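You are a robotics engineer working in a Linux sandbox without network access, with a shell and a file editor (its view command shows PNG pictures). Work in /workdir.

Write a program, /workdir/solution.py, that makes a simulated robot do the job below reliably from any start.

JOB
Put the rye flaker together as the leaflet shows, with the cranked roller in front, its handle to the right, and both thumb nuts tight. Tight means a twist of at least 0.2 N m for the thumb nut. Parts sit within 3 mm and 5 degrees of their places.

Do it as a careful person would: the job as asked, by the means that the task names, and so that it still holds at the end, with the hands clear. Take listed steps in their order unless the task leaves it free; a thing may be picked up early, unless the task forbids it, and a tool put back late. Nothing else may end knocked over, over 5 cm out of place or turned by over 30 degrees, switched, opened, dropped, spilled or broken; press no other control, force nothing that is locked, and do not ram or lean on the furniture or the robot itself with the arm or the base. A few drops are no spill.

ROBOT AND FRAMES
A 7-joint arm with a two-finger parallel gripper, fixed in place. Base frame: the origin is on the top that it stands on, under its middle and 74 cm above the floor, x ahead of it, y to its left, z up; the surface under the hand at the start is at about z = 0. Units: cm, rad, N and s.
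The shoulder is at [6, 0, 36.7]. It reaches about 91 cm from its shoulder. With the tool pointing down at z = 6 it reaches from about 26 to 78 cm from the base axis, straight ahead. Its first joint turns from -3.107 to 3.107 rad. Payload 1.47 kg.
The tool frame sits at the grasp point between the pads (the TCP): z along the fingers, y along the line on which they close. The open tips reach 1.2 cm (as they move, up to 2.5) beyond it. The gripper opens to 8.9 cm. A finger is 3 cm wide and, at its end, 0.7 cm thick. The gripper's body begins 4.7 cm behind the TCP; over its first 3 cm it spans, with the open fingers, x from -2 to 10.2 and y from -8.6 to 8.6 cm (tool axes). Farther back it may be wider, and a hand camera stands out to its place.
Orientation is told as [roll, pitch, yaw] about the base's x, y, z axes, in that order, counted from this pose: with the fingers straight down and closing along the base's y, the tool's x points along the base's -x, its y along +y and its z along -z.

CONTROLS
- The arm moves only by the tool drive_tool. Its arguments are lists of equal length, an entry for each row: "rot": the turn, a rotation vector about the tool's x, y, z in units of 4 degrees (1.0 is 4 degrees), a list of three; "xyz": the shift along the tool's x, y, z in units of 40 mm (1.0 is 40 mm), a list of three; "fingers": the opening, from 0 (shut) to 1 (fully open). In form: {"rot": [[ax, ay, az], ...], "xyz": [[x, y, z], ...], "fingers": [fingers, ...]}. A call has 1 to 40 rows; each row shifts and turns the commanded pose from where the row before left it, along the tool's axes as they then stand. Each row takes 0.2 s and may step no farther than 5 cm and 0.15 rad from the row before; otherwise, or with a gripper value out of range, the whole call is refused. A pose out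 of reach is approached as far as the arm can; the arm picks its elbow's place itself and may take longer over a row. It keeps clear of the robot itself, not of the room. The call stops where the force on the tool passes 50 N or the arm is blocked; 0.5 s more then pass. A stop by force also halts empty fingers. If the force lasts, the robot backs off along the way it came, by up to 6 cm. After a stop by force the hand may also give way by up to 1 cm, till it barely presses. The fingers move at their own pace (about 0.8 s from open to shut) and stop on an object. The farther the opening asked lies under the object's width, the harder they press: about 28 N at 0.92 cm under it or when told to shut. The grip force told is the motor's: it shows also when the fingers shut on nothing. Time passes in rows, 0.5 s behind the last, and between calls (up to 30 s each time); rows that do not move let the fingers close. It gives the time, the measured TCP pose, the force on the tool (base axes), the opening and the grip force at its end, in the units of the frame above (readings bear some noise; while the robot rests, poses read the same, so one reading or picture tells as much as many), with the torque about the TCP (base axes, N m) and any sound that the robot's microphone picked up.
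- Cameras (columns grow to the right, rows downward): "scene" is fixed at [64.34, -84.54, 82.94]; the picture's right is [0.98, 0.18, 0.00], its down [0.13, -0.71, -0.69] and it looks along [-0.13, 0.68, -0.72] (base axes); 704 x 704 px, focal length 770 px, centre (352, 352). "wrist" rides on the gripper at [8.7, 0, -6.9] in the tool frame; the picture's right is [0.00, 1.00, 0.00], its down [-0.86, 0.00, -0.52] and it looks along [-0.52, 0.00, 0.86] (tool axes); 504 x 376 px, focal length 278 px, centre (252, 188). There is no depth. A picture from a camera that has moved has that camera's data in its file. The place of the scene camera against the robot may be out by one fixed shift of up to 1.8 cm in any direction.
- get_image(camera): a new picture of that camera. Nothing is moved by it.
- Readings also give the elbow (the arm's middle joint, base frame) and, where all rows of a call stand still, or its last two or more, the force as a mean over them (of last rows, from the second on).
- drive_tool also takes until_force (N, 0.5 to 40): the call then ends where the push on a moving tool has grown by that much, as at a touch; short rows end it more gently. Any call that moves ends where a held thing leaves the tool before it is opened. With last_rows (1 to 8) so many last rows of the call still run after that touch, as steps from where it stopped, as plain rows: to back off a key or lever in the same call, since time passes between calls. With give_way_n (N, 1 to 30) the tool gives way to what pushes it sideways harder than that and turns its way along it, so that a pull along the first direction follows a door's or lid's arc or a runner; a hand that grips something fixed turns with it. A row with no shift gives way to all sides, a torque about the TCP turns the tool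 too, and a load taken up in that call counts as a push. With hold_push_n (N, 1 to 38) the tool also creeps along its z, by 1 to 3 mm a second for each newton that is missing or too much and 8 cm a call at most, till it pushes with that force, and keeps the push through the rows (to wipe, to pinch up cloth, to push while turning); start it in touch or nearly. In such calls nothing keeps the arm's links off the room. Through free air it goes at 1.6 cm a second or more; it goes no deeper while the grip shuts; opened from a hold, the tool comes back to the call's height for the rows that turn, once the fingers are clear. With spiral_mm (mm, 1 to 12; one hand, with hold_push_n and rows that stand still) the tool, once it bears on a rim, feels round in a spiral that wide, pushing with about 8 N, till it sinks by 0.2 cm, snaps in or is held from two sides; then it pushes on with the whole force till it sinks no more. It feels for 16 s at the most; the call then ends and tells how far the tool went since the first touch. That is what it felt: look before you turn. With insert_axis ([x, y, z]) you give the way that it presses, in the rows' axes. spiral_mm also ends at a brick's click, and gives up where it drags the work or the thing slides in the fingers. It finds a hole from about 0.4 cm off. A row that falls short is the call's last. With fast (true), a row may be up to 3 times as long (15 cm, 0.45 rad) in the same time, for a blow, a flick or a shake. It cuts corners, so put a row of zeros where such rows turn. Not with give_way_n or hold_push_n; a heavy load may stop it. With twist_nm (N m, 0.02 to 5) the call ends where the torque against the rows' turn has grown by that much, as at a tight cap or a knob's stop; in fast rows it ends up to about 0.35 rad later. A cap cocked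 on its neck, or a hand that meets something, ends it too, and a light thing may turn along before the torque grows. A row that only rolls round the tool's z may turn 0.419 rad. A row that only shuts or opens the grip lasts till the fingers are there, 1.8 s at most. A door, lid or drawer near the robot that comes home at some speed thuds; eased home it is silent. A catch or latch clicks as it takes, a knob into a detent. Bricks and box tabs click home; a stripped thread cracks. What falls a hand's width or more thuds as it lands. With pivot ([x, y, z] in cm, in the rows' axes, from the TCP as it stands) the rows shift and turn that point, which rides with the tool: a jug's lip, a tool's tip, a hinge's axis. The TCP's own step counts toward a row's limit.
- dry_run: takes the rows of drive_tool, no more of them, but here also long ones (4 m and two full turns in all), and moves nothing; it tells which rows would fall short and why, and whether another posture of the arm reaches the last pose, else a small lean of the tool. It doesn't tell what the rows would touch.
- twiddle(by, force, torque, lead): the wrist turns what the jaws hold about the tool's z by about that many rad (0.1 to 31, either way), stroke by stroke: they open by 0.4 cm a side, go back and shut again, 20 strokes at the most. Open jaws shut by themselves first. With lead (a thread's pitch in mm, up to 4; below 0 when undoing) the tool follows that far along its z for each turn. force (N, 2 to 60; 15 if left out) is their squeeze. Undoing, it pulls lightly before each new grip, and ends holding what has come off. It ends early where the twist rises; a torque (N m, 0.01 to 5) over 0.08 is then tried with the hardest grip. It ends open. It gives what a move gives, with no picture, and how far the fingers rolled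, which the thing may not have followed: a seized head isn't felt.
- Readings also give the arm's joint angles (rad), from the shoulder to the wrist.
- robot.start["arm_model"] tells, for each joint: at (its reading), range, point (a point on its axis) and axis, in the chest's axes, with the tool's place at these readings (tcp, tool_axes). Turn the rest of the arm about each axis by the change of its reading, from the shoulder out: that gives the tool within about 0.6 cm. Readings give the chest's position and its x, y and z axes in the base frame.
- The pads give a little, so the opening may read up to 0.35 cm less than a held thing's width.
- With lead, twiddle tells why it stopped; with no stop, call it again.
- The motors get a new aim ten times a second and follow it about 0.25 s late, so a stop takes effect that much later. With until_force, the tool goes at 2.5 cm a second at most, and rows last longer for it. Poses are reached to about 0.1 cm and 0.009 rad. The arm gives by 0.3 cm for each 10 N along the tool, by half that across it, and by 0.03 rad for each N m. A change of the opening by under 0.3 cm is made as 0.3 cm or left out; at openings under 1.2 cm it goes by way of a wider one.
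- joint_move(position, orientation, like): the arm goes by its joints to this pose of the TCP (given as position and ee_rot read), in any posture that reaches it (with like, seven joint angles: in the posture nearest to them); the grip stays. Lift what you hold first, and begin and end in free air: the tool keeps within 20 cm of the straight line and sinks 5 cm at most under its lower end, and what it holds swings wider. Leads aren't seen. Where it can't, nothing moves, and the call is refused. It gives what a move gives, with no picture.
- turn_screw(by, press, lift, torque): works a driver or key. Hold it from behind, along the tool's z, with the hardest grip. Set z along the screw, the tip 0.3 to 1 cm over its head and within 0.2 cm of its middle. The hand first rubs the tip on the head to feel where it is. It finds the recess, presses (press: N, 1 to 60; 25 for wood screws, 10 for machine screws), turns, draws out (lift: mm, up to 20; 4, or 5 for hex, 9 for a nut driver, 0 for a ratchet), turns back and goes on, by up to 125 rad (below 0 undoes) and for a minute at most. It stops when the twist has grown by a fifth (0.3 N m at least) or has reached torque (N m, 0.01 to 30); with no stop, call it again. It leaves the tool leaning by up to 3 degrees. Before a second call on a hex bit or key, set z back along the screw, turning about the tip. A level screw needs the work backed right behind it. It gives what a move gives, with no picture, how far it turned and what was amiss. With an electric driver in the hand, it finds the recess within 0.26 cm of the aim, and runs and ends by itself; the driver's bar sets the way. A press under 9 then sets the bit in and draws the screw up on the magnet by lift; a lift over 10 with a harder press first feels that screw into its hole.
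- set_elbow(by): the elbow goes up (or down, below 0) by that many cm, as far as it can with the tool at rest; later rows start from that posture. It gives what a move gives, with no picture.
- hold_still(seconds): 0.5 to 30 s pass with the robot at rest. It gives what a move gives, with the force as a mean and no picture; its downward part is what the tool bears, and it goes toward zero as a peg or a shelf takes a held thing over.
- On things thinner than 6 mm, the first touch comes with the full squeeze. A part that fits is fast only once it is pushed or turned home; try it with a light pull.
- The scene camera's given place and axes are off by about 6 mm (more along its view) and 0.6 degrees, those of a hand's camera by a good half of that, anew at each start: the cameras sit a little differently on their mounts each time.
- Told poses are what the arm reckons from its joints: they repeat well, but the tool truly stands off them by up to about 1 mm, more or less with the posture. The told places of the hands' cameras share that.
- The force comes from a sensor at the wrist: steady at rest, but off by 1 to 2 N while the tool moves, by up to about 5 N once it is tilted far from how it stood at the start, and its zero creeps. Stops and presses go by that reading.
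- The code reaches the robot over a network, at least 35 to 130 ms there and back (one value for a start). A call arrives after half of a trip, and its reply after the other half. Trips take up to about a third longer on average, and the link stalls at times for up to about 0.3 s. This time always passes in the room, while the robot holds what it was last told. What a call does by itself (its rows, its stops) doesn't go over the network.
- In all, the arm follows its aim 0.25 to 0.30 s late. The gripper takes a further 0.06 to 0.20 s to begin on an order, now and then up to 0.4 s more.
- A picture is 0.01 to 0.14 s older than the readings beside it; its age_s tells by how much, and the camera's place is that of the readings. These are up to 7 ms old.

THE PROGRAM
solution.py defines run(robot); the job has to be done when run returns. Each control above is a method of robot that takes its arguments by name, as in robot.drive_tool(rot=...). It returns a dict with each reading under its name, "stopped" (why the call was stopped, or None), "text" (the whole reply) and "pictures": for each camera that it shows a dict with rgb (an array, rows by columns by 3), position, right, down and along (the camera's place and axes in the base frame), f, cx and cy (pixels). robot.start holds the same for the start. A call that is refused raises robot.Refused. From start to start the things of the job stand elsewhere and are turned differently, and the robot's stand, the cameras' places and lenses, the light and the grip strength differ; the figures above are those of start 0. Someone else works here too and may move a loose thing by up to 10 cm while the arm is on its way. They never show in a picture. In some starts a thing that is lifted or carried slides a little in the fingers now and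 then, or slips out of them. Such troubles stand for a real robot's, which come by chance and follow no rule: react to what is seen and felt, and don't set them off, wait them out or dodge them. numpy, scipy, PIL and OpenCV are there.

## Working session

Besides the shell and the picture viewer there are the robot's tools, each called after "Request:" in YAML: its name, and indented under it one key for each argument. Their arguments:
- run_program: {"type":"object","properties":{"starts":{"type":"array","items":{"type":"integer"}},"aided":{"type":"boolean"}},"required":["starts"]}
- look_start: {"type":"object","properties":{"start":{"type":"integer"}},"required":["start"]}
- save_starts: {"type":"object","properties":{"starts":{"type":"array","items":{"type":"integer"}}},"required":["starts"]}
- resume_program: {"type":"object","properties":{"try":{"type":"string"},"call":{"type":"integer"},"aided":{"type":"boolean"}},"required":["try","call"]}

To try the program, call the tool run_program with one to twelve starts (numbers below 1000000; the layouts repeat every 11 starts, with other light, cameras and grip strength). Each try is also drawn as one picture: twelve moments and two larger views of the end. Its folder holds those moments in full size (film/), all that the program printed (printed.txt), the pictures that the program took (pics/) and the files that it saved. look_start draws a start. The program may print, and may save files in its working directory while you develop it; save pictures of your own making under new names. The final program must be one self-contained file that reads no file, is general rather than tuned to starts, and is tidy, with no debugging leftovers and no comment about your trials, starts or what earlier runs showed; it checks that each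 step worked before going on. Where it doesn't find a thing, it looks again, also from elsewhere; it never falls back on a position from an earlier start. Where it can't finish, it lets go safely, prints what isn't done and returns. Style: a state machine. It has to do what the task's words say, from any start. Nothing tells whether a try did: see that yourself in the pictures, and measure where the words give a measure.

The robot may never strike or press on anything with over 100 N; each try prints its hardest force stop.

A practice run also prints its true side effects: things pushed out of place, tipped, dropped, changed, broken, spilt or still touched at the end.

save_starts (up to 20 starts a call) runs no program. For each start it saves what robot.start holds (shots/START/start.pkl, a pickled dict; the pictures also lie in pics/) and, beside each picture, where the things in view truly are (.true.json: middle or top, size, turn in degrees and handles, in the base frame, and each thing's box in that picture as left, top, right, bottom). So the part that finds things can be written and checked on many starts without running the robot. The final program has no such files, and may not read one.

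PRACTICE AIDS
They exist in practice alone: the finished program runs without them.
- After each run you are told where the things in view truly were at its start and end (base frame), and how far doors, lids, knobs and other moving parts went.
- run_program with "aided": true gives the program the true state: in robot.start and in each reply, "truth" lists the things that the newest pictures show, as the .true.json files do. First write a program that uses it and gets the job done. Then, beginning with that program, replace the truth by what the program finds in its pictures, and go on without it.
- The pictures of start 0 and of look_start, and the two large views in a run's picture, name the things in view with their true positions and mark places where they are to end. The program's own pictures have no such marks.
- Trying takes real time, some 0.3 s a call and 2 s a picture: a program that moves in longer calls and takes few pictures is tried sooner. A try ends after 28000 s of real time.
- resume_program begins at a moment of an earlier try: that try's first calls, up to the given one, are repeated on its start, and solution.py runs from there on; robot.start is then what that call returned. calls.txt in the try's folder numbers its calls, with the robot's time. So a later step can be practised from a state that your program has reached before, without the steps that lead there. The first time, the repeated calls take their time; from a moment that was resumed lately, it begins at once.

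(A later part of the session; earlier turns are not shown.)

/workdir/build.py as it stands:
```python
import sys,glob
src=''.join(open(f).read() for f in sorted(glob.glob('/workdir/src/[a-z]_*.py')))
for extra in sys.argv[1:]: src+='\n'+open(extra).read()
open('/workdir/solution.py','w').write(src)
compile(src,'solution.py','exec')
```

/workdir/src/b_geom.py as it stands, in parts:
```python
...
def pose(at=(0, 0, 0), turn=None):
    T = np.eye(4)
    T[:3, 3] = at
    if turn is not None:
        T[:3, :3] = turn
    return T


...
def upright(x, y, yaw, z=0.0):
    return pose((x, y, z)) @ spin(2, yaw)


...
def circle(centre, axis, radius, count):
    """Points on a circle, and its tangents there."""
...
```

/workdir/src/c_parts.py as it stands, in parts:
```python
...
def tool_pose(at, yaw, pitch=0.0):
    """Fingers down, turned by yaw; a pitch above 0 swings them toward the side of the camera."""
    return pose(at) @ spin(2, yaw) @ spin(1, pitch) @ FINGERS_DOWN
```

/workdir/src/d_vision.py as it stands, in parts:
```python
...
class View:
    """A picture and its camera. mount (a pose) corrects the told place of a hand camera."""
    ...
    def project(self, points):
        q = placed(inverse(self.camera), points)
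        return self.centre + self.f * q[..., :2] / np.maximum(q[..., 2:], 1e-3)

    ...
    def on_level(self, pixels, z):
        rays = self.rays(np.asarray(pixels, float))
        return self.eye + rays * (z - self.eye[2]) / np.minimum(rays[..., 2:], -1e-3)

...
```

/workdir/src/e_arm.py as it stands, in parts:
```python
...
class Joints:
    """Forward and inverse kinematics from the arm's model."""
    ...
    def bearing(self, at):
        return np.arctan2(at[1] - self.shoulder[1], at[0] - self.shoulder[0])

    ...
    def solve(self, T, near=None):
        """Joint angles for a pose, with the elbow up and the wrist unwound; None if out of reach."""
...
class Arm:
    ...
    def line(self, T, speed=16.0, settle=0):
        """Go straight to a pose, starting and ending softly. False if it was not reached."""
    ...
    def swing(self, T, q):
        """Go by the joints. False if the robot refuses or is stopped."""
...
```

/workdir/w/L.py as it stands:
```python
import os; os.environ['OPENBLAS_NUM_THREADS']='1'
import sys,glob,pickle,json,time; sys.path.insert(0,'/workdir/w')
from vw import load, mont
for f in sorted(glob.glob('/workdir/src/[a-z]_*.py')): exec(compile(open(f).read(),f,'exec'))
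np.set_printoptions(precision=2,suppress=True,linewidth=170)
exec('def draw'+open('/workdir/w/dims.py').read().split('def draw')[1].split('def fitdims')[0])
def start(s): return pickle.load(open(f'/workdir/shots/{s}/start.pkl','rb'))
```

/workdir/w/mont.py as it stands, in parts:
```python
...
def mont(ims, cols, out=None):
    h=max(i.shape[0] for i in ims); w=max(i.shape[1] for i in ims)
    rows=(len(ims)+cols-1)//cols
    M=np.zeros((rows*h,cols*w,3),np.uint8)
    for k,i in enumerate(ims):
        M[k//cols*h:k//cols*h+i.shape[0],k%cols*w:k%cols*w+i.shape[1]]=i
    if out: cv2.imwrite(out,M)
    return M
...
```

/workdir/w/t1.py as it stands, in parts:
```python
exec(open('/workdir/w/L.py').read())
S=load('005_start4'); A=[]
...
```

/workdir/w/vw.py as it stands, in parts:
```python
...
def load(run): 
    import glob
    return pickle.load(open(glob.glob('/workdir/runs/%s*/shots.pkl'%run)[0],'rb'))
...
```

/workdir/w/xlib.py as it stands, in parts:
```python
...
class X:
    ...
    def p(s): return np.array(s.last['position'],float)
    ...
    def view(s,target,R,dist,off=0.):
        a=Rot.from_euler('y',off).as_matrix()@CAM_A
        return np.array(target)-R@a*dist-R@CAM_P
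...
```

View /workdir/start0/pics/000_scene.png

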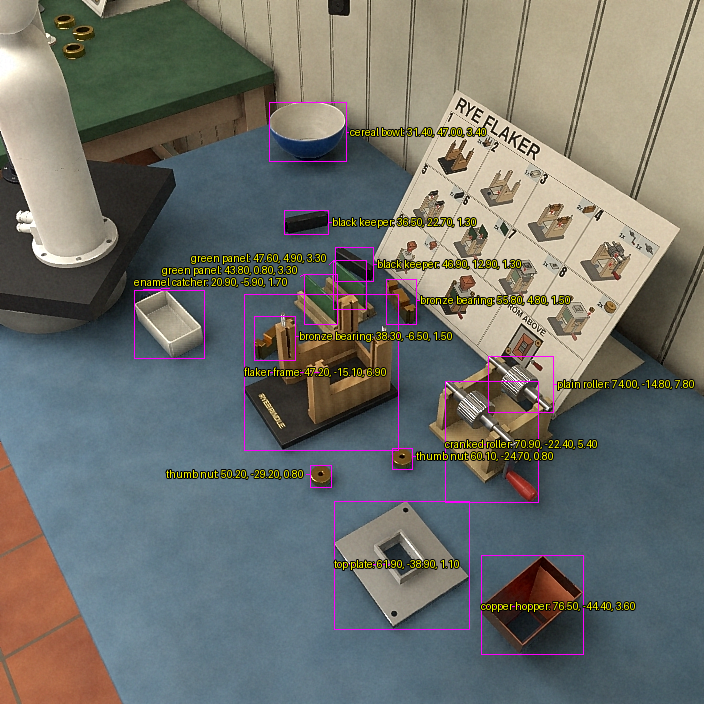

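View /workdir/start0/pics/000_wrist.png

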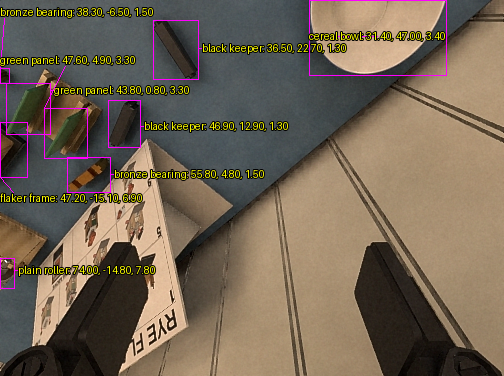

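```bash
cd /workdir && cat w/xlib.py w/dims.py w/mont.py; cat shots/0/pics/000_scene.true.json | head -c 3500; ls pics shots/0 shots/0/pics
```

```text
import numpy as np, pickle, time, os, sys
from scipy.spatial.transform import Rotation as Rot
R0=np.diag([-1.,1.,-1.])
def R_of(e): return Rot.from_euler('xyz',e).as_matrix()@R0
def e_of(R): return Rot.from_matrix(R@R0.T).as_euler('xyz')
def Rz(a): return Rot.from_euler('z',a).as_matrix()
def down(yaw,pitch=0.,roll=0.):
    return Rz(yaw)@Rot.from_euler('y',pitch).as_matrix()@Rot.from_euler('x',roll).as_matrix()@R0
CAM_P=np.array([8.66,0,-6.9]); CAM_A=np.array([-0.517,0,0.856])
class X:
    def __init__(s,robot):
        s.r=robot; s.last=robot.start; s.f=min(1.0,robot.start['width']/8.88); s.shots=[]; s.n=0
        s.truth=robot.start.get('truth')
    @property
    def p(s): return np.array(s.last['position'],float)
    @property
    def R(s): return R_of(s.last['ee_rot'])
    def rows(s,p0,R_0,p1,R_1,step=4.0,rstep=0.14,via=None):
        rv=Rot.from_matrix(R_0.T@R_1).as_rotvec()
        n=int(max(1,np.ceil(np.linalg.norm(p1-p0)/step),np.ceil(np.linalg.norm(rv)/rstep)))
        rot=[];xyz=[];R=R_0
        for i in range(n):
            xyz.append((R.T@(p1-p0)/n/4).tolist()); rot.append((np.degrees(rv)/n/4).tolist())
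            R=R@Rot.from_rotvec(rv/n).as_matrix()
        return rot,xyz
    def call(s,name,**k):
        s.n+=1
        s.last=getattr(s.r,name)(**k); return s.last
    def go(s,p=None,R=None,f=None,step=4.0,rstep=0.14,**k):
        p=s.p if p is None else np.array(p,float); R=s.R if R is None else R
        if f is not None: s.f=f
        rot,xyz=s.rows(s.p,s.R,p,R,step,rstep)
        for i in range(0,len(rot),40):
            o=s.call('drive_tool',rot=rot[i:i+40],xyz=xyz[i:i+40],fingers=[s.f]*len(rot[i:i+40]),**k)
            if o['stopped']: print('STOP',o['stopped']); break
        return o
    def grip(s,w,n=1):
        s.f=float(np.clip(w/8.88,0,1))
        return s.call('drive_tool',rot=[[0,0,0]]*n,xyz=[[0,0,0]]*n,fingers=[s.f]*n)
    def shot(s,tag,cam='wrist'):
        o=s.r.get_image(camera=cam); s.n+=1
        pic=dict(o['pictures'][cam]); pic['tag']=tag; pic['cam']=cam
        pic['tp']=s.p; pic['tR']=s.R; pic['width']=s.last['width']; pic['truth']=o.get('truth'); pic['q']=s.last['joint angles']
        s.shots.append(pic); return pic
    def save(s): pickle.dump(s.shots,open('shots.pkl','wb'))
    def show(s,tag=''):
        o=s.last
        print(s.n,tag,o['time'],o['position'],o['ee_rot'],'F',o['ft_force'],'T',o['ft_torque'],'w',o['width'],o['grasp_force'],'q',o['joint angles'],o['stopped'])
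    def view(s,target,R,dist,off=0.):
        a=Rot.from_euler('y',off).as_matrix()@CAM_A
        return np.array(target)-R@a*dist-R@CAM_P
def find(x,name,i=0): return [t for t in x.truth if t['name']==name][i]
def turn_to(x,p,yaw,pitch,zsafe):
    """yaw by the way that keeps joint 7 in range"""
    cur=x.last['ee_rot'][2]; q=x.last['joint angles']
    az0=np.arctan2(x.p[1],x.p[0]-6); az1=np.arctan2(p[1],p[0]-6)
    d=(yaw-cur+np.pi)%(2*np.pi)-np.pi
    best=min((d-2*np.pi,d,d+2*np.pi),key=lambda d:abs(q[6]-d+az1-az0))
    if abs(best)>1.7:
        n=int(np.ceil(abs(best)/1.6)); p0=x.p.copy(); p0[2]=zsafe; p1=np.array([p[0],p[1],zsafe])
        x.go(p0,down(cur))
        for i in range(1,n+1): x.go(p0+(p1-p0)*i/n,down(cur+best*i/n))
    x.go(p,down(yaw,pitch))
def rod(a,t):
    K=np.array([[0,-a[2],a[1]],[a[2],0,-a[0]],[-a[1],a[0],0]])
    return np.eye(3)+np.sin(t)*K+(1-np.cos(t))*K@K
class Kin:
    def __init__(s,st):
        m=st['arm_model']; c=np.array(st['chest position'])
        s.at=np.array(m['at']); s.pt=np.array(m['point'])+c; s.ax=np.array(m['axis']); s.ax/=np.linalg.norm(s.ax,axis=1)[:,None]
        s.tcp=np.array(m['tcp'])+c; s.R=Rot.from_matrix(np.array(m['tool_axes']).T).as_matrix(); s.rng=np.array(m['range'])
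    def fk(s,q,full=False):
        R=np.eye(3); t=np.zeros(3); P=[];A=[]
        for i in range(7):
            P.append(R@s.pt[i]+t); A.append(R@s.ax[i])
            r=rod(s.ax[i],q[i]-s.at[i]); t=t+R@(s.pt[i]-r@s.pt[i]); R=R@r
        p=R@s.tcp+t
        if full: return p,R@s.R,np.array(P),np.array(A)
        return p,R@s.R
    def ik(s,p,R,q0=None):
        az=np.arctan2(p[1],p[0]-6)
        yaw=e_of(R)[2]
        q=np.array([az,0.3,0,2.0,0,0.8,(az-yaw+2*np.pi)%(2*np.pi)-np.pi]) if q0 is None else np.array(q0,float)
        for it in range(100):
            pp,RR,P,A=s.fk(q,True)
            e=np.r_[p-pp,25*Rot.from_matrix(R@RR.T).as_rotvec()]
            if np.linalg.norm(e)<0.005: return q
            J=np.c_[np.cross(A,pp-P),25*A].T; J[:,2]=0
            d=J.T@np.linalg.solve(J@J.T+0.5*np.eye(6),e); q=q+d*min(1,0.3/np.abs(d).max())
            q[6]=(q[6]+np.pi)%(2*np.pi)-np.pi
            q=np.clip(q,s.rng[:,0],s.rng[:,1]) if it>10 else q
        return None
def jump(x,p,R):
    q=x.kin.ik(np.array(p,float),R)
    if q is None: print('no ik',p); return False
    try: x.call('joint_move',position=[float(v) for v in p],orientation=[float(v) for v in e_of(R)],like=[float(v) for v in q])
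    except x.r.Refused as e: print('refused',p,q,e); return False
    return True
import sys; sys.path.insert(0,'/workdir/w')
from vw import load, mont, pickle
for f in ('a_head','b_geom','d_vision'): exec(open(f'/workdir/src/{f}.py').read())
np.set_printoptions(precision=3,suppress=True,linewidth=160)
def draw(view,items,c,half,k,gain=1.2,others=()):
    u,v=view.project(np.array(c,float)); u=int(u-half); v=int(v-half)
    M=np.array([[k,0,-k*u],[0,k,-k*v]],float)
    im=cv2.warpAffine(np.ascontiguousarray(view.rgb[:,:,::-1]),M,(int(2*half*k),int(2*half*k)),flags=cv2.INTER_CUBIC)
    im=(255*(im/255.)**(1/gain)).astype(np.uint8)
    for shape,T in items:
        p,t=visible_edges(shape,T,view,[o for o in items if o[1] is not T]+list(others))
        for a in (view.project(placed(T,p))-[u,v])*k: cv2.circle(im,(int(a[0]*8),int(a[1]*8)),8,(255,0,255),-1,cv2.LINE_AA,3)
    return im
def fitdims(build,D,free,T,views,reaches=(5,4,3,3,2,2),calibrate=False,play=ON_TABLE,others=()):
    D=dict(D); D0=dict(D)
    for reach in reaches:
        sh=build(**D); T,sc=fit(sh,T,views,others,(reach,),play,calibrate=calibrate)
        alts=[]
        for n in free:
            for e in (1e-3,-1e-3):
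                a=build(**{**D,n:D[n]+e})
                if len(a.points)==len(sh.points): alts.append((a,e)); break
            else: alts.append((sh,1))
        K=len(free); H=np.diag(np.r_[np.full(K,20.),1/np.array(play)**2,1/np.array(MOUNT_PLAY)**2 if calibrate else np.full(6,1e12)]); g=np.zeros(K+12)
        for v in views:
            eye=placed(inverse(T),v.eye); allp,_=sh.edges(eye)
            p,t=visible_edges(sh,T,v,others)
            if not len(p): continue
            from scipy.spatial import cKDTree
            idx=cKDTree(allp).query(p)[1]
            w=placed(T,p); n,tg,cl=find_edges(v,w,t@T[:3,:3].T,reach); px=v.project(w); miss=np.sum(n*(tg-px),1)
            cols=[]
            for a,e in alts:
                ap=a.edges(eye)[0]
                if len(ap)!=len(allp): cols.append(np.zeros(len(p))); continue
                c=np.sum(n*(v.project(placed(T,ap[idx]))-px),1)/e; c[np.abs(c)>200]=0; cols.append(c)
            q=placed(inverse(v.camera),w); pull=np.c_[n,-np.sum(n*q[:,:2],1)/q[:,2]]*v.f/q[:,2:]; own=pull@v.camera[:3,:3].T@T[:3,:3]
            J=np.hstack([np.array(cols).T,own,np.cross(p,own),-pull,np.cross(pull,q)]); wt=cl/(1+(miss/max(.6,.3*reach))**2)
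            H+=J.T@(J*wt[:,None]); g+=J.T@(wt*miss)
        d=np.linalg.solve(H,g)
        for i,n in enumerate(free): D[n]+=d[i]
        T=nudged(T,d[K:K+6])
        if calibrate: views[0].mount[:]=nudged(views[0].mount,d[K+6:])
    print({k:round(float(v),2) for k,v in D.items()},'\n  at',T[:3,3],np.degrees(yaw_of(T)).round(2),'score',round(sc,2),'mount',views[0].mount[:3,3],np.degrees(turn_vector(views[0].mount[:3,:3])))
    return D,T
import sys, cv2, numpy as np
def mont(ims, cols, out=None):
    h=max(i.shape[0] for i in ims); w=max(i.shape[1] for i in ims)
    rows=(len(ims)+cols-1)//cols
    M=np.zeros((rows*h,cols*w,3),np.uint8)
    for k,i in enumerate(ims):
        M[k//cols*h:k//cols*h+i.shape[0],k%cols*w:k%cols*w+i.shape[1]]=i
    if out: cv2.imwrite(out,M)
    return M
if __name__=='__main__':
    mont([cv2.imread(f) for f in sys.argv[3:]],int(sys.argv[2]),sys.argv[1])
{"time_s": 0.0, "things": [{"name": "flaker frame", "centre": [47.2, -15.1, 6.9], "size": [12.0, 18.5, 13.8], "yaw": -49.0, "tilt": 0, "foot_top_z": [0.0, 13.8], "box": [244, 294, 398, 450]}, {"name": "enamel catcher", "centre": [20.9, -5.9, 1.7], "size": [5.6, 13.0, 3.4], "yaw": -131.0, "tilt": 0, "foot_top_z": [0.0, 3.4], "box": [134, 290, 204, 358]}, {"name": "bronze bearing", "centre": [38.3, -6.5, 1.5], "size": [1.6, 7.9, 3.0], "yaw": 151.0, "tilt": 0, "foot_top_z": [0.0, 3.0], "box": [254, 316, 295, 360]}, {"name": "black keeper", "centre": [36.5, 22.7, 1.3], "size": [1.6, 7.9, 2.5], "yaw": -60.0, "tilt": 0, "foot_top_z": [0.0, 2.5], "box": [284, 210, 328, 234]}, {"name": "green panel", "centre": [43.8, 0.8, 3.3], "size": [7.9, 0.4, 5.6], "yaw": -43.0, "tilt": 0, "foot_top_z": [0.5, 6.1], "box": [304, 274, 337, 324]}, {"name": "bronze bearing", "centre": [55.8, 4.8, 1.5], "size": [1.6,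 7.9, 3.0], "yaw": 35.0, "tilt": 0, "foot_top_z": [0.0, 3.0], "box": [386, 279, 416, 324]}, {"name": "black keeper", "centre": [46.9, 12.9, 1.3], "size": [1.6, 7.9, 2.5], "yaw": -124.0, "tilt": 0, "foot_top_z": [0.0, 2.5], "box": [335, 247, 373, 281]}, {"name": "green panel", "centre": [47.6, 4.9, 3.3], "size": [7.9, 0.4, 5.6], "yaw": -43.0, "tilt": 0, "foot_top_z": [0.5, 6.1], "box": [333, 260, 366, 309]}, {"name": "cranked roller", "centre": [70.9, -22.4, 5.4], "size": [17.2, 4.0, 8.7], "yaw": -43.0, "tilt": 0, "foot_top_z": [1.0, 9.8], "handles": [[68.7, -20.3, 7.8]], "box": [445, 381, 538, 502]}, {"name": "plain roller", "centre": [74.0, -14.8, 7.8], "size": [11.2, 4.0, 4.0], "yaw": -43.0, "tilt": 9, "foot_top_z": [5.5, 10.1], "handles": [[74.0, -14.8, 7.8]], "box": [488, 356, 553, 412]}, {"name": "top plate", "centre": [61.9, -38.9, 1.1], "size": [10.8, 12.4, 2.2], "yaw": 44.0, "tilt": 0, "foot_top_z": [0.0, 2.2], "handles": [[61.9, -38.9, 1.5]], "box": [334, 501, 469, 629]}, {"name": "copper hopper", "centre": [76.5, -44.4, 3.6], "size": [5.6, 9.2, 7.2], "yaw": -41.0, "tilt": 0, "foot_top_z": [0.0, 7.2], "box": [481, 555, 583, 654]}, {"name": "thumb nut", "centre": [50.2, -29.2, 0.8], "size": [2.6, 2.6, 1.6], "yaw": -90.0, "tilt": 0, "foot_top_z": [0.0, 1.6], "box": [310, 465, 331, 487]}, {"name": "thumb nut", "centre": [60.1, -24.7, 0.8], "size": [2.6, 2.6, 1.6], "yaw": -52.0, "tilt": 0, "foot_top_z": [0.0, 1.6], "box": [392, 448, 412, 469]}, {"name": "cereal bowl", "centre": [31.4, 47.0, 3.4], "size": [15.0, 14.8, 6.8], "yaw": -45.0, "tilt": 0, "foot_top_z": [0.0, 6.8], "box": [269, 102, 346, 161]}]}pics:

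shots/0:
pics
start.pkl

shots/0/pics:
000_scene.json
000_scene.png
000_scene.true.json
000_wrist.json
000_wrist.png
000_wrist.true.json
```

```bash
cd /workdir && cat > w/t2.py <<'E'
exec(open('/workdir/w/L.py').read())
ims=[]
for s in range(12):
    st=start(s); p=st['pictures']['scene']
    im=cv2.resize(np.ascontiguousarray(p['rgb'][:,:,::-1]),(500,500),interpolation=cv2.INTER_AREA)
    cv2.putText(im,str(s),(5,20),0,0.7,(0,255,255),2); ims.append(im)
    print(s,np.array(p['position']),np.array(p['along']),p['f'],st['position'],st['ee_rot'])
mont(ims,4,'w/a.png')
print(start(0).keys()); print(start(0)['arm_model'])
E
python3 w/t2.py
```

```text
0 [ 64.34 -84.54  82.94] [-0.13  0.68 -0.72] 770.4 [41.8, 33.26, 36.89] [0.0, 0.0, 0.0]
1 [116.83  13.98  73.62] [-0.72 -0.23 -0.66] 740.3 [40.26, -17.1, 35.01] [-0.002, -0.002, 0.0]
2 [ 63.6  101.   111.71] [-0.11 -0.65 -0.76] 954.6 [43.82, 12.51, 32.67] [0.0, 0.0, 0.0]
3 [ -5.6  102.65  70.22] [ 0.38 -0.67 -0.64] 815.1 [27.75, 39.84, 37.05] [0.002, 0.0, 0.002]
4 [74.98 84.63 63.94] [-0.34 -0.73 -0.59] 722.1 [46.1, 26.86, 31.45] [-0.002, 0.0, 0.0]
5 [130.4   31.62  86.4 ] [-0.71 -0.43 -0.57] 930.0 [49.9, -19.01, 28.58] [0.0, 0.0, 0.0]
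6 [103.27  10.78  75.59] [-0.69 -0.29 -0.67] 677.2 [46.19, -0.18, 33.32] [0.0, 0.0, 0.0]
7 [110.23  19.71 122.48] [-0.42 -0.36 -0.83] 936.9 [23.1, -28.48, 26.07] [0.004, 0.0, -0.009]
8 [104.08  -5.01  86.85] [-0.63 -0.09 -0.77] 619.7 [46.89, -15.27, 28.19] [0.0, 0.0, 0.0]
9 [ 73.86 -70.48  86.38] [-0.26  0.53 -0.81] 642.3 [45.71, -7.52, 36.63] [-0.002, 0.0, 0.002]
10 [52.38 88.76 87.6 ] [-0.13 -0.7  -0.7 ] 761.2 [20.76, 39.22, 27.15] [0.0, 0.002, 0.0]
11 [ 66.55 -86.6   74.6 ] [-0.15  0.73 -0.67] 764.1 [37.82, 16.55, 32.28] [0.0, 0.0, 0.001]
dict_keys(['stopped', 'text', 'time', 'position', 'ee_rot', 'ft_force', 'ft_torque', 'width', 'grasp_force', 'joint angles', 'elbow', 'chest position', 'chest axes', 'pictures', 'arm_model'])
{'at': [0.62151, 0.03927, 0.12881, 1.87448, -0.00541, 1.22766, -2.38936], 'range': [[-3.05433, 3.05433], [-2.02458, 2.05949], [-3.05433, 3.05433], [-0.05236, 3.15905], [-3.05433, 3.05433], [-1.65806, 3.10669], [-3.05433, 3.05433]], 'point': [[6.0, 0.0, 0.0], [6.0, 0.0, 0.0], [6.94, 0.67, 29.28], [10.77, 4.25, 29.08], [36.26, 28.03, 24.86], [36.26, 28.03, 24.86], [41.81, 33.23, 15.17]], 'axis': [[0.0, 0.0, 1.0], [-0.5823, 0.813, 0.0], [0.032, 0.0229, 0.9992], [-0.6818, 0.7315, 0.0051], [0.6878, 0.6434, -0.3361], [-0.6832, 0.7303, -0.0001], [0.0003, 0.0002, -1.0]], 'slides': [False, False, False, False, False, False, False], 'tcp': [41.82, 33.23, 0.19], 'tool_axes': [[-1.0, 0.0001, -0.0003], [0.0001, 1.0, 0.0002], [0.0003, 0.0002, -1.0]]}
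```

View /workdir/w/a.png

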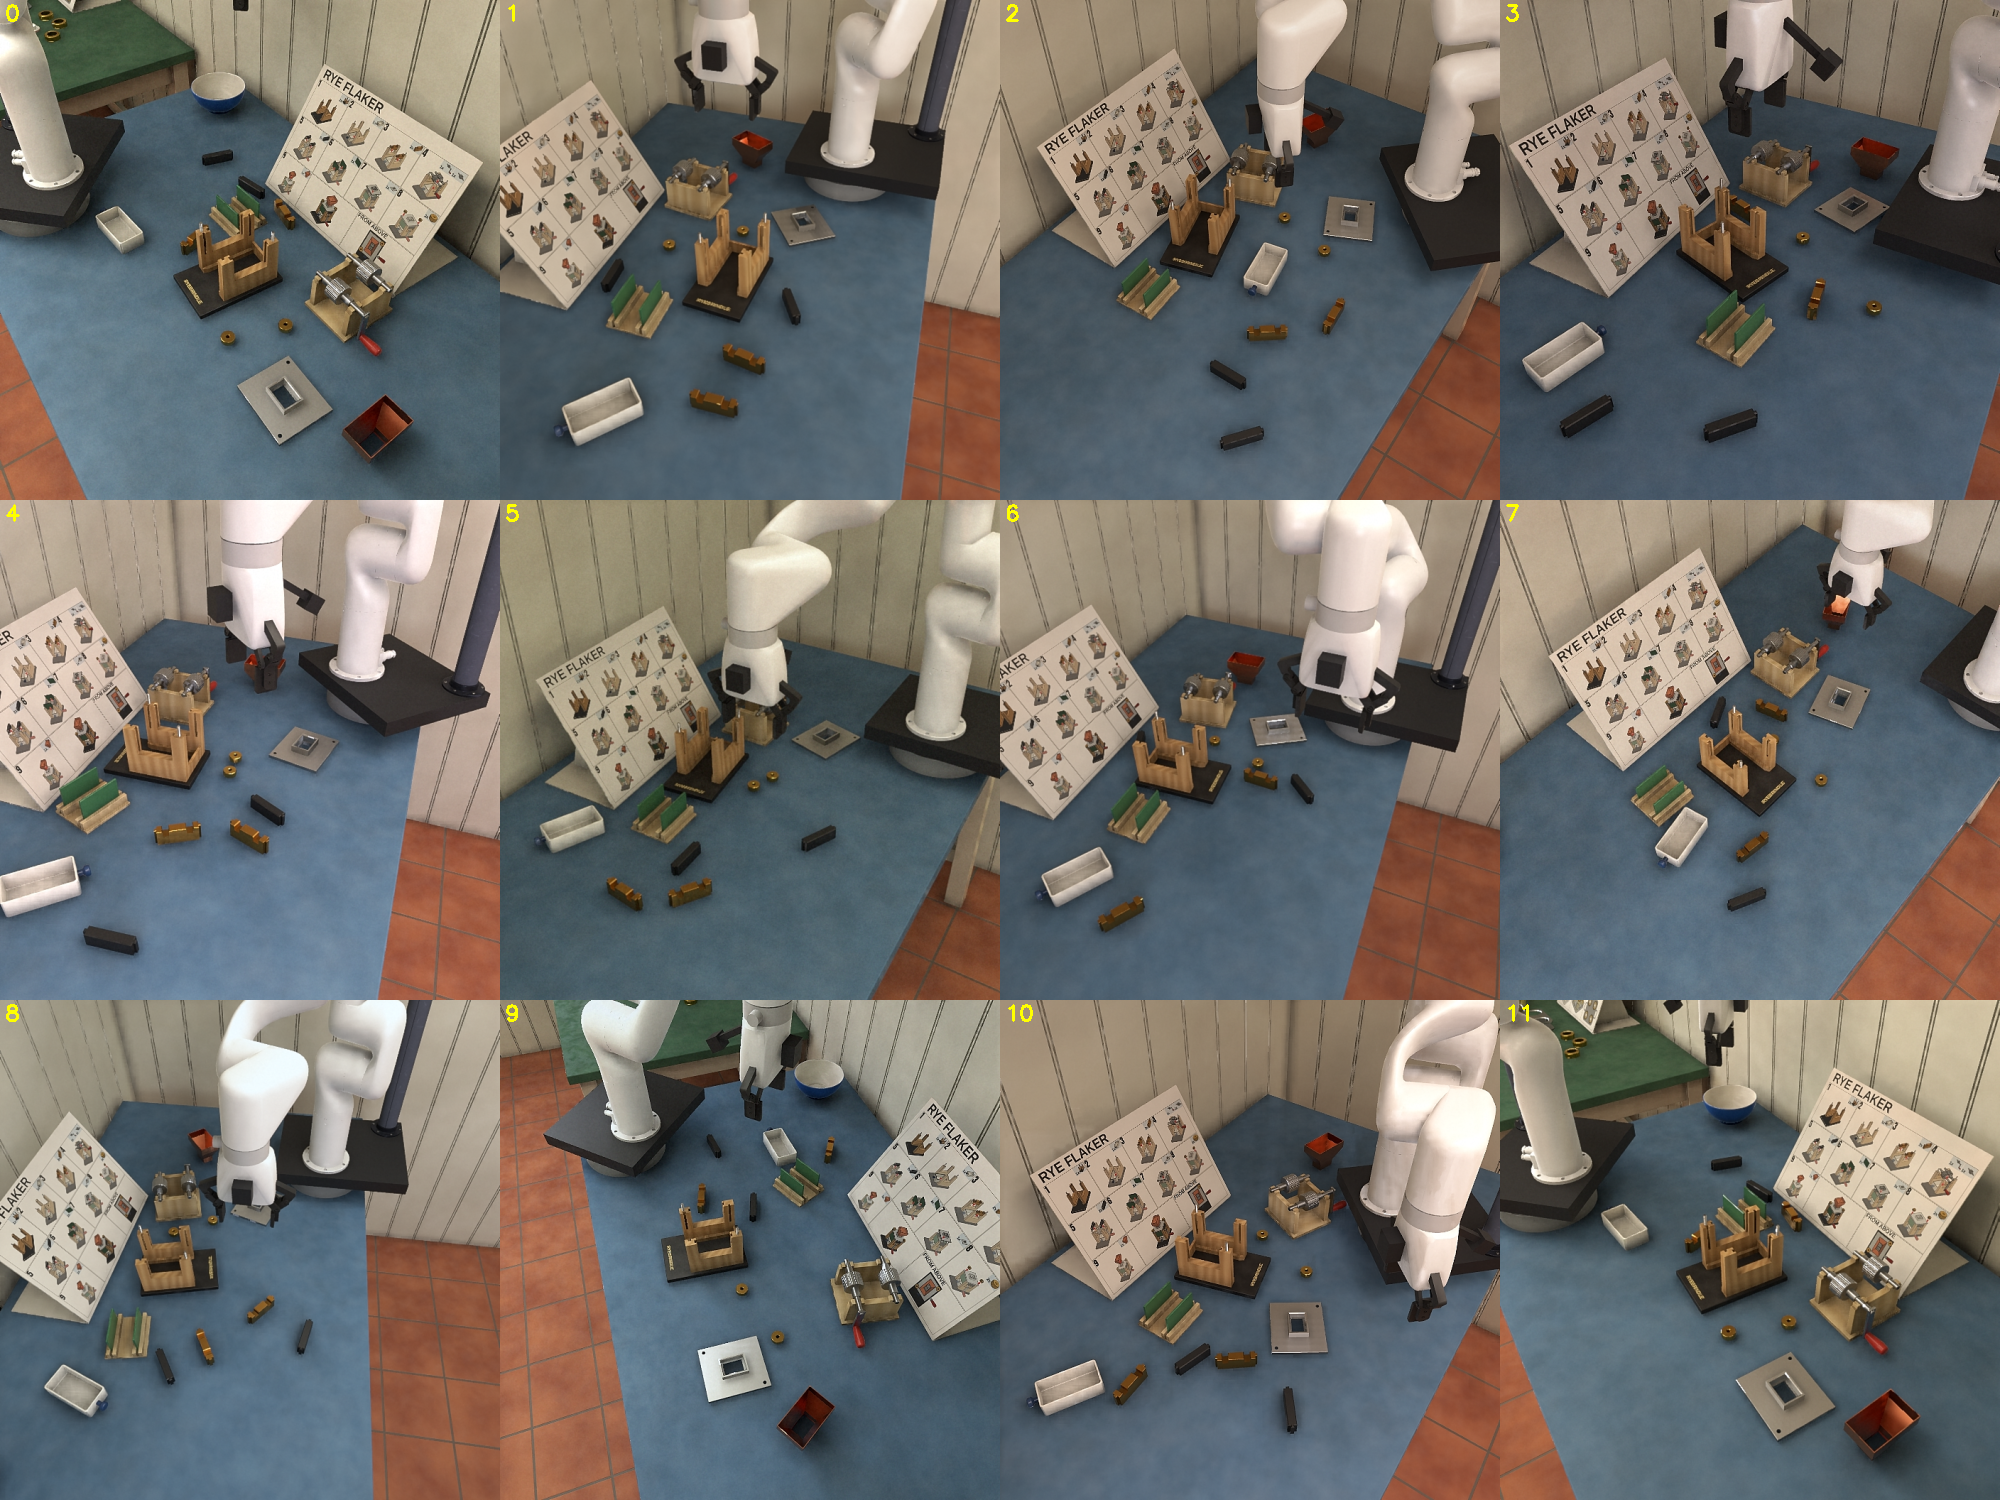

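```bash
cd /workdir && cat > w/t3.py <<'E'
exec(open('/workdir/w/L.py').read())
for s in range(20):
    d={}
    for cam in('scene','wrist'):
        for t in json.load(open(f'shots/{s}/pics/000_{cam}.true.json'))['things']:
            d[(t['name'],tuple(t['centre']))]=t
    if s in (0,11,1,12,2,13,3,4,5,6,7,8,9,10):
        print(s,' | '.join('%s %.0f,%.0f y%d'%(t['name'].split()[-1][:5],t['centre'][0],t['centre'][1],t['yaw']) for t in d.values()))
E
python3 w/t3.py; ls runs/006_start0 runs/005_start7; head -c 1500 runs/005_start7/printed.txt
```

```text
0 frame 47,-15 y-49 | catch 21,-6 y-131 | beari 38,-6 y151 | keepe 36,23 y-60 | panel 44,1 y-43 | beari 56,5 y35 | keepe 47,13 y-124 | panel 48,5 y-43 | rolle 71,-22 y-43 | rolle 74,-15 y-43 | plate 62,-39 y44 | hoppe 76,-44 y-41 | nut 50,-29 y-90 | nut 60,-25 y-52 | bowl 31,47 y-45
1 frame 46,-15 y87 | catch 82,-24 y49 | beari 64,-6 y-8 | keepe 53,-38 y-85 | panel 59,-26 y-180 | beari 74,-8 y2 | keepe 50,-1 y121 | panel 60,-31 y-180 | rolle 20,-28 y173 | rolle 22,-36 y173 | plate 24,-6 y-55 | hoppe 2,-25 y-24 | nut 41,-31 y97 | nut 31,-18 y-21 | rest 22,-32 y173 | holde 60,-28 y-180
2 frame 58,-1 y152 | catch 46,12 y145 | beari 34,25 y140 | keepe 57,35 y-134 | panel 68,14 y-133 | beari 48,27 y-97 | keepe 57,48 y97 | panel 72,10 y-133 | rolle 38,-17 y-116 | rolle 46,-18 y-116 | plate 24,-1 y-20 | hoppe 24,-29 y-66 | nut 32,8 y-101 | nut 38,-4 y-164 | rest 43,-16 y-116 | holde 70,12 y-133
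3 frame 37,32 y-106 | catch 47,64 y-14 | beari 43,17 y72 | keepe 38,72 y-21 | panel 24,48 y-95 | beari 19,34 y12 | keepe 19,63 y142 | panel 30,47 y-95 | rolle 38,2 y-96 | rolle 46,4 y-96 | plate 24,5 y-16 | hoppe 25,-11 y-97 | nut 9,31 y142 | nut 28,20 y123 | holde 27,48 y-95 | leafl 61,30 y-90
4 frame 55,2 y49 | catch 80,26 y-92 | beari 48,30 y-154 | keepe 42,25 y-161 | panel 69,13 y-153 | beari 58,24 y76 | keepe 74,40 y-129 | panel 71,8 y-153 | rolle 39,-15 y-135 | rolle 47,-18 y-135 | plate 25,11 y124 | hoppe 21,-18 y-134 | nut 43,12 y-109 | nut 40,8 y162 | holde 70,10 y-153
5 frame 35,-41 y97 | catch 66,-52 y65 | beari 67,-22 y-123 | keepe 60,-28 y90 | panel 53,-36 y-179 | beari 73,-32 y-6 | keepe 42,-9 y65 | panel 53,-41 y-179 | rolle 10,-37 y179 | rolle 13,-45 y179 | plate 10,-24 y-105 | nut 30,-27 y-2 | nut 34,-29 y173 | holde 53,-39 y-179
6 frame 38,-33 y-175 | catch 70,-38 y58 | beari 33,-16 y-1 | keepe 32,-7 y139 | panel 52,-33 y180 | beari 72,-26 y-123 | keepe 33,-48 y114 | panel 52,-38 y180 | rolle 10,-36 y-170 | rolle 14,-43 y-170 | plate 14,-19 y33 | hoppe -4,-36 y-178 | nut 28,-19 y79 | nut 25,-32 y-77
7 frame 55,-30 y178 | catch 76,-29 y100 | beari 39,-36 y-168 | keepe 47,-45 y-65 | panel 71,-36 y176 | beari 67,-17 y-99 | keepe 76,-11 y-117 | panel 71,-42 y176 | rolle 24,-38 y-180 | rolle 27,-45 y-180 | plate 26,-26 y-74 | hoppe 6,-42 y-66 | nut 46,-16 y180 | nut 44,-30 y-50 | rest 27,-41 y-180 | leafl 50,-60 y179
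8 frame 42,-33 y-165 | catch 75,-46 y161 | beari 51,-12 y-128 | keepe 67,-30 y125 | panel 60,-38 y-169 | beari 62,-23 y-59 | keepe 56,-2 y78 | panel 61,-43 y-169 | rolle 15,-37 y-164 | rolle 20,-43 y-164 | plate 16,-17 y-108 | hoppe -2,-36 y-50 | nut 24,-28 y173 | nut 30,-38 y-158 | holde 61,-40 y-169 | rest 19,-40 y-164
9 frame 38,-22 y-51 | catch 38,18 y-133 | beari 29,-8 y27 | keepe 22,11 y50 | panel 48,5 y-22 | beari 52,23 y13 | keepe 42,-4 y-155 | panel 50,10 y-22 | rolle 73,-21 y-57 | rolle 78,-15 y-57 | plate 56,-43 y132 | hoppe 73,-47 y-15 | nut 62,-34 y161 | nut 50,-27 y-28 | holde 49,8 y-22
10 frame 45,6 y-118 | catch 77,31 y106 | beari 65,32 y138 | keepe 54,28 y-59 | panel 55,19 y-133 | beari 46,30 y84 | keepe 38,42 y-6 | panel 59,15 y-133 | rolle 20,-6 y-158 | rolle 26,-12 y-158 | plate 32,24 y171 | hoppe 13,-28 y121 | nut 27,10 y-169 | nut 34,-3 y-95
11 frame 47,-15 y-49 | catch 21,-6 y-131 | beari 38,-6 y151 | keepe 36,23 y-60 | panel 44,1 y-43 | beari 56,5 y35 | keepe 47,13 y-124 | panel 48,5 y-43 | rolle 71,-22 y-43 | rolle 74,-15 y-43 | plate 62,-39 y44 | hoppe 76,-44 y-41 | nut 50,-29 y-90 | nut 60,-25 y-52 | holde 46,3 y-43 | leafl 71,8 y-45
12 frame 46,-15 y87 | catch 82,-24 y49 | beari 64,-6 y-8 | keepe 53,-38 y-85 | panel 59,-26 y-180 | beari 74,-8 y2 | keepe 50,-1 y121 | panel 60,-31 y-180 | rolle 20,-28 y173 | rolle 22,-36 y173 | plate 24,-6 y-55 | hoppe 2,-25 y-24 | nut 41,-31 y97 | nut 31,-18 y-21 | holde 60,-28 y-180 | rest 22,-32 y173
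13 frame 58,-1 y152 | catch 46,12 y145 | beari 34,25 y140 | keepe 57,35 y-134 | panel 68,14 y-133 | beari 48,27 y-97 | keepe 57,48 y97 | panel 72,10 y-133 | rolle 38,-17 y-116 | rolle 46,-18 y-116 | plate 24,-1 y-20 | hoppe 24,-29 y-66 | nut 32,8 y-101 | nut 38,-4 y-164 | rest 43,-16 y-116 | leafl 69,-18 y-135
runs/005_start7:
calls.txt
film
film.png
pics
printed.txt
shots.pkl
solution.py

runs/006_start0:
calls.txt
film
film.png
pics
printed.txt
solution.py
4 top plate[ 26.2 -27.7   8.7] 9.5 [26.19, -27.76, 8.68] [-0.005, -0.005, -1.293] F [-0.1, 0.3, 0.2] T [-0.05, -0.01, 0.0] w 8.88 0.1 q [-0.841, 0.185, -0.089, 2.702, 0.04, 0.251, -2.815] None
9 top plate[ 27.6 -25.1   8.7] 19.7 [27.6, -25.09, 8.66] [0.002, -0.003, 0.281] F [-0.3, 0.0, 0.2] T [0.0, -0.05, 0.0] w 8.88 0.1 q [-0.88, 0.159, 0.017, 2.744, 0.005, 0.239, 1.993] None
14 top plate[ 25.  -23.7   8.7] 26.4 [25.0, -23.75, 8.68] [0.0, 0.004, 1.847] F [0.1, 0.2, 0.5] T [-0.02, 0.01, 0.0] w 8.88 0.1 q [-0.855, 0.101, -0.037, 2.836, 0.009, 0.201, 0.394] None
19 top plate[ 23.6 -26.3   8.7] 33.2 [23.5, -26.28, 8.69] [0.0, -0.005, -2.859] F [0.0, 0.3, 0.4] T [-0.03, -0.01, 0.0] w 8.88 0.1 q [-0.976, 0.127, -0.007, 2.793, -0.016, 0.222, -1.251] None
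refused [np.float64(24.42936207825405), np.float64(-21.617500403195265), 25] [-0.75463099 -0.96183735  0.          3.14648675 -0.4723788   0.5692927
 -2.25382224] it found no way there; nothing moved
26 top plate[ 21.5 -26.9  10.6] 41.7 [21.51, -26.88, 10.58] [0.0, -0.502, 0.283] F [1.3, 1.1, 1.5] T [-0.16, 0.27, -0.05] w 8.88 0.0 q [-1.197, 0.091, -0.052, 2.737, 1.093, 0.578, 0.6] None
31 top plate[ 30.  -24.4   7.5] 47.8 [29.99, -24.45, 7.51] [-0.002, 0.349, 0.278] F [-0.8, 0.0, -0.5] T [0.0, -0.1, 0.01] w 8.88 0.1 q [-0.614, 0.312, -0.065, 2.506, -0.492, 0.585, 2.632] None
36 copper hopper[  6.  -42.6  14.4] 53.3 [6.09, -42.53, 14.4] [0.0, 0.0, -1.152] F [0.2, 0.4, 0.3] T [-0.06, 0.04, 0.0] w 8.88 0.1 q [-1.525, 0.19, -0.042, 2.
```

```bash
cd /workdir && cat > w/e5.py <<'E'
import pickle
def blue(view):
    c=np.log(cv2.GaussianBlur(view.rgb,(0,0),1.0).astype(np.float32)+6)
    m=(c[...,2]-c[...,0]>0.15)&(c[...,1]-c[...,0]>0.05)
    m=ndimage.binary_opening(m,iterations=3)
    l,n=ndimage.label(m); cnt=np.bincount(l.ravel()); cnt[0]=0
    return (cnt>0.1*cnt.max())[l]
def run(robot):
    arm=Arm(robot); J=arm.joints; shots=[]
    def shot(tag,cam='wrist'):
        o=robot.get_image(camera=cam); p=dict(o['pictures'][cam]); p.update(tag=tag,cam=cam,truth=o.get('truth'),width=arm.width,q=arm.q,tool=arm.tool); shots.append(p); return p
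    p=dict(robot.start['pictures']['scene']); p.update(tag='scene0',cam='scene',truth=robot.start.get('truth'),width=arm.width,q=arm.q,tool=arm.tool); shots.append(p)
    v=View(p); m=blue(v); px=np.argwhere(m)[::7,::-1]; P=v.on_level(px,0)[:,:2]
    E=ConvexHull(P).equations
    posts=[]
    for b in np.arange(-2.4,2.41,0.48):
        for r in np.arange(46,27,-3):
            at=J.shoulder[:2]+r*np.array([np.cos(b),np.sin(b)])
            if (E[:,:2]@at+E[:,2]).max()<-16:
                posts.append(tool_pose((*at,36),b+PI,0.58)); break
    print(len(posts),[np.round(T[:2,3]).tolist() for T in posts])
    k=int(np.argmin([gap(T,arm.tool)[0] for T in posts]))
    arm.line(pose((*arm.aim[:2,3],36),arm.aim[:3,:3])); arm.line(pose(posts[k][:3,3],arm.aim[:3,:3]))
    order=list(range(k,-1,-1))+list(range(1,len(posts))); done=set()
    for i in order:
        q=J.solve(posts[i]); t0=arm.reading['time']; ok=arm.swing(posts[i],q)
        print(i,ok,np.round(arm.q-q,2),round(arm.reading['time']-t0,1),arm.reading['stopped'])
        if i not in done: shot('survey%d'%i); done.add(i)
    shot('scene1','scene')
    fr=[t for s in shots for t in s['truth'] if t['name']=='flaker frame'][0]
    F=upright(*fr['centre'][:2],np.radians(fr['yaw']))@pose((0,2.25,0))
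    b=J.bearing(F[:3,3])
    T=tool_pose((*F[:2,3],36),b+PI,0); arm.swing(T,J.solve(T))
    for d in (0,1.3,2.6,-1.3,-2.6):
        T=tool_pose((*F[:2,3],19),b+PI+d,0)
        T=T@pose((2,0,0))
        ok=arm.swing(T,J.solve(T)); print('cal',ok); shot('cal')
    pickle.dump(shots,open('shots.pkl','wb'))
    pickle.dump({k:v for k,v in robot.start.items() if k!='pictures'},open('start.pkl','wb'))
E
python3 build.py w/e5.py; cat > w/t4.py <<'E'
exec(open('/workdir/w/L.py').read())
exec(open('/workdir/w/e5.py').read())
ims=[]
for s in range(20):
    st=start(s); J=Joints(st); v=View(st['pictures']['scene']); m=blue(v); px=np.argwhere(m)[::7,::-1]; P=v.on_level(px,0)[:,:2]
    H=ConvexHull(P); E=H.equations; im=v.rgb[:,:,::-1].copy()
    cv2.polylines(im,[v.project(np.c_[P[H.vertices],np.zeros(len(H.vertices))]).astype(np.int32)],True,(0,255,255),2)
    for b in np.arange(-2.4,2.41,0.48):
        for r in np.arange(46,27,-3):
            at=J.shoulder[:2]+r*np.array([np.cos(b),np.sin(b)])
            if (E[:,:2]@at+E[:,2]).max()<-16:
                cv2.circle(im,tuple(v.project(np.r_[at,0]).astype(int)),8,(255,0,255),-1)
                if J.solve(tool_pose((*at,36),b+PI,0.58)) is None: print('noik',s,b,r)
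                break
    ims.append(cv2.resize(im,(380,380),interpolation=cv2.INTER_AREA))
mont(ims,5,'w/a.png')
E
python3 w/t4.py
```

```text
(no output)
```

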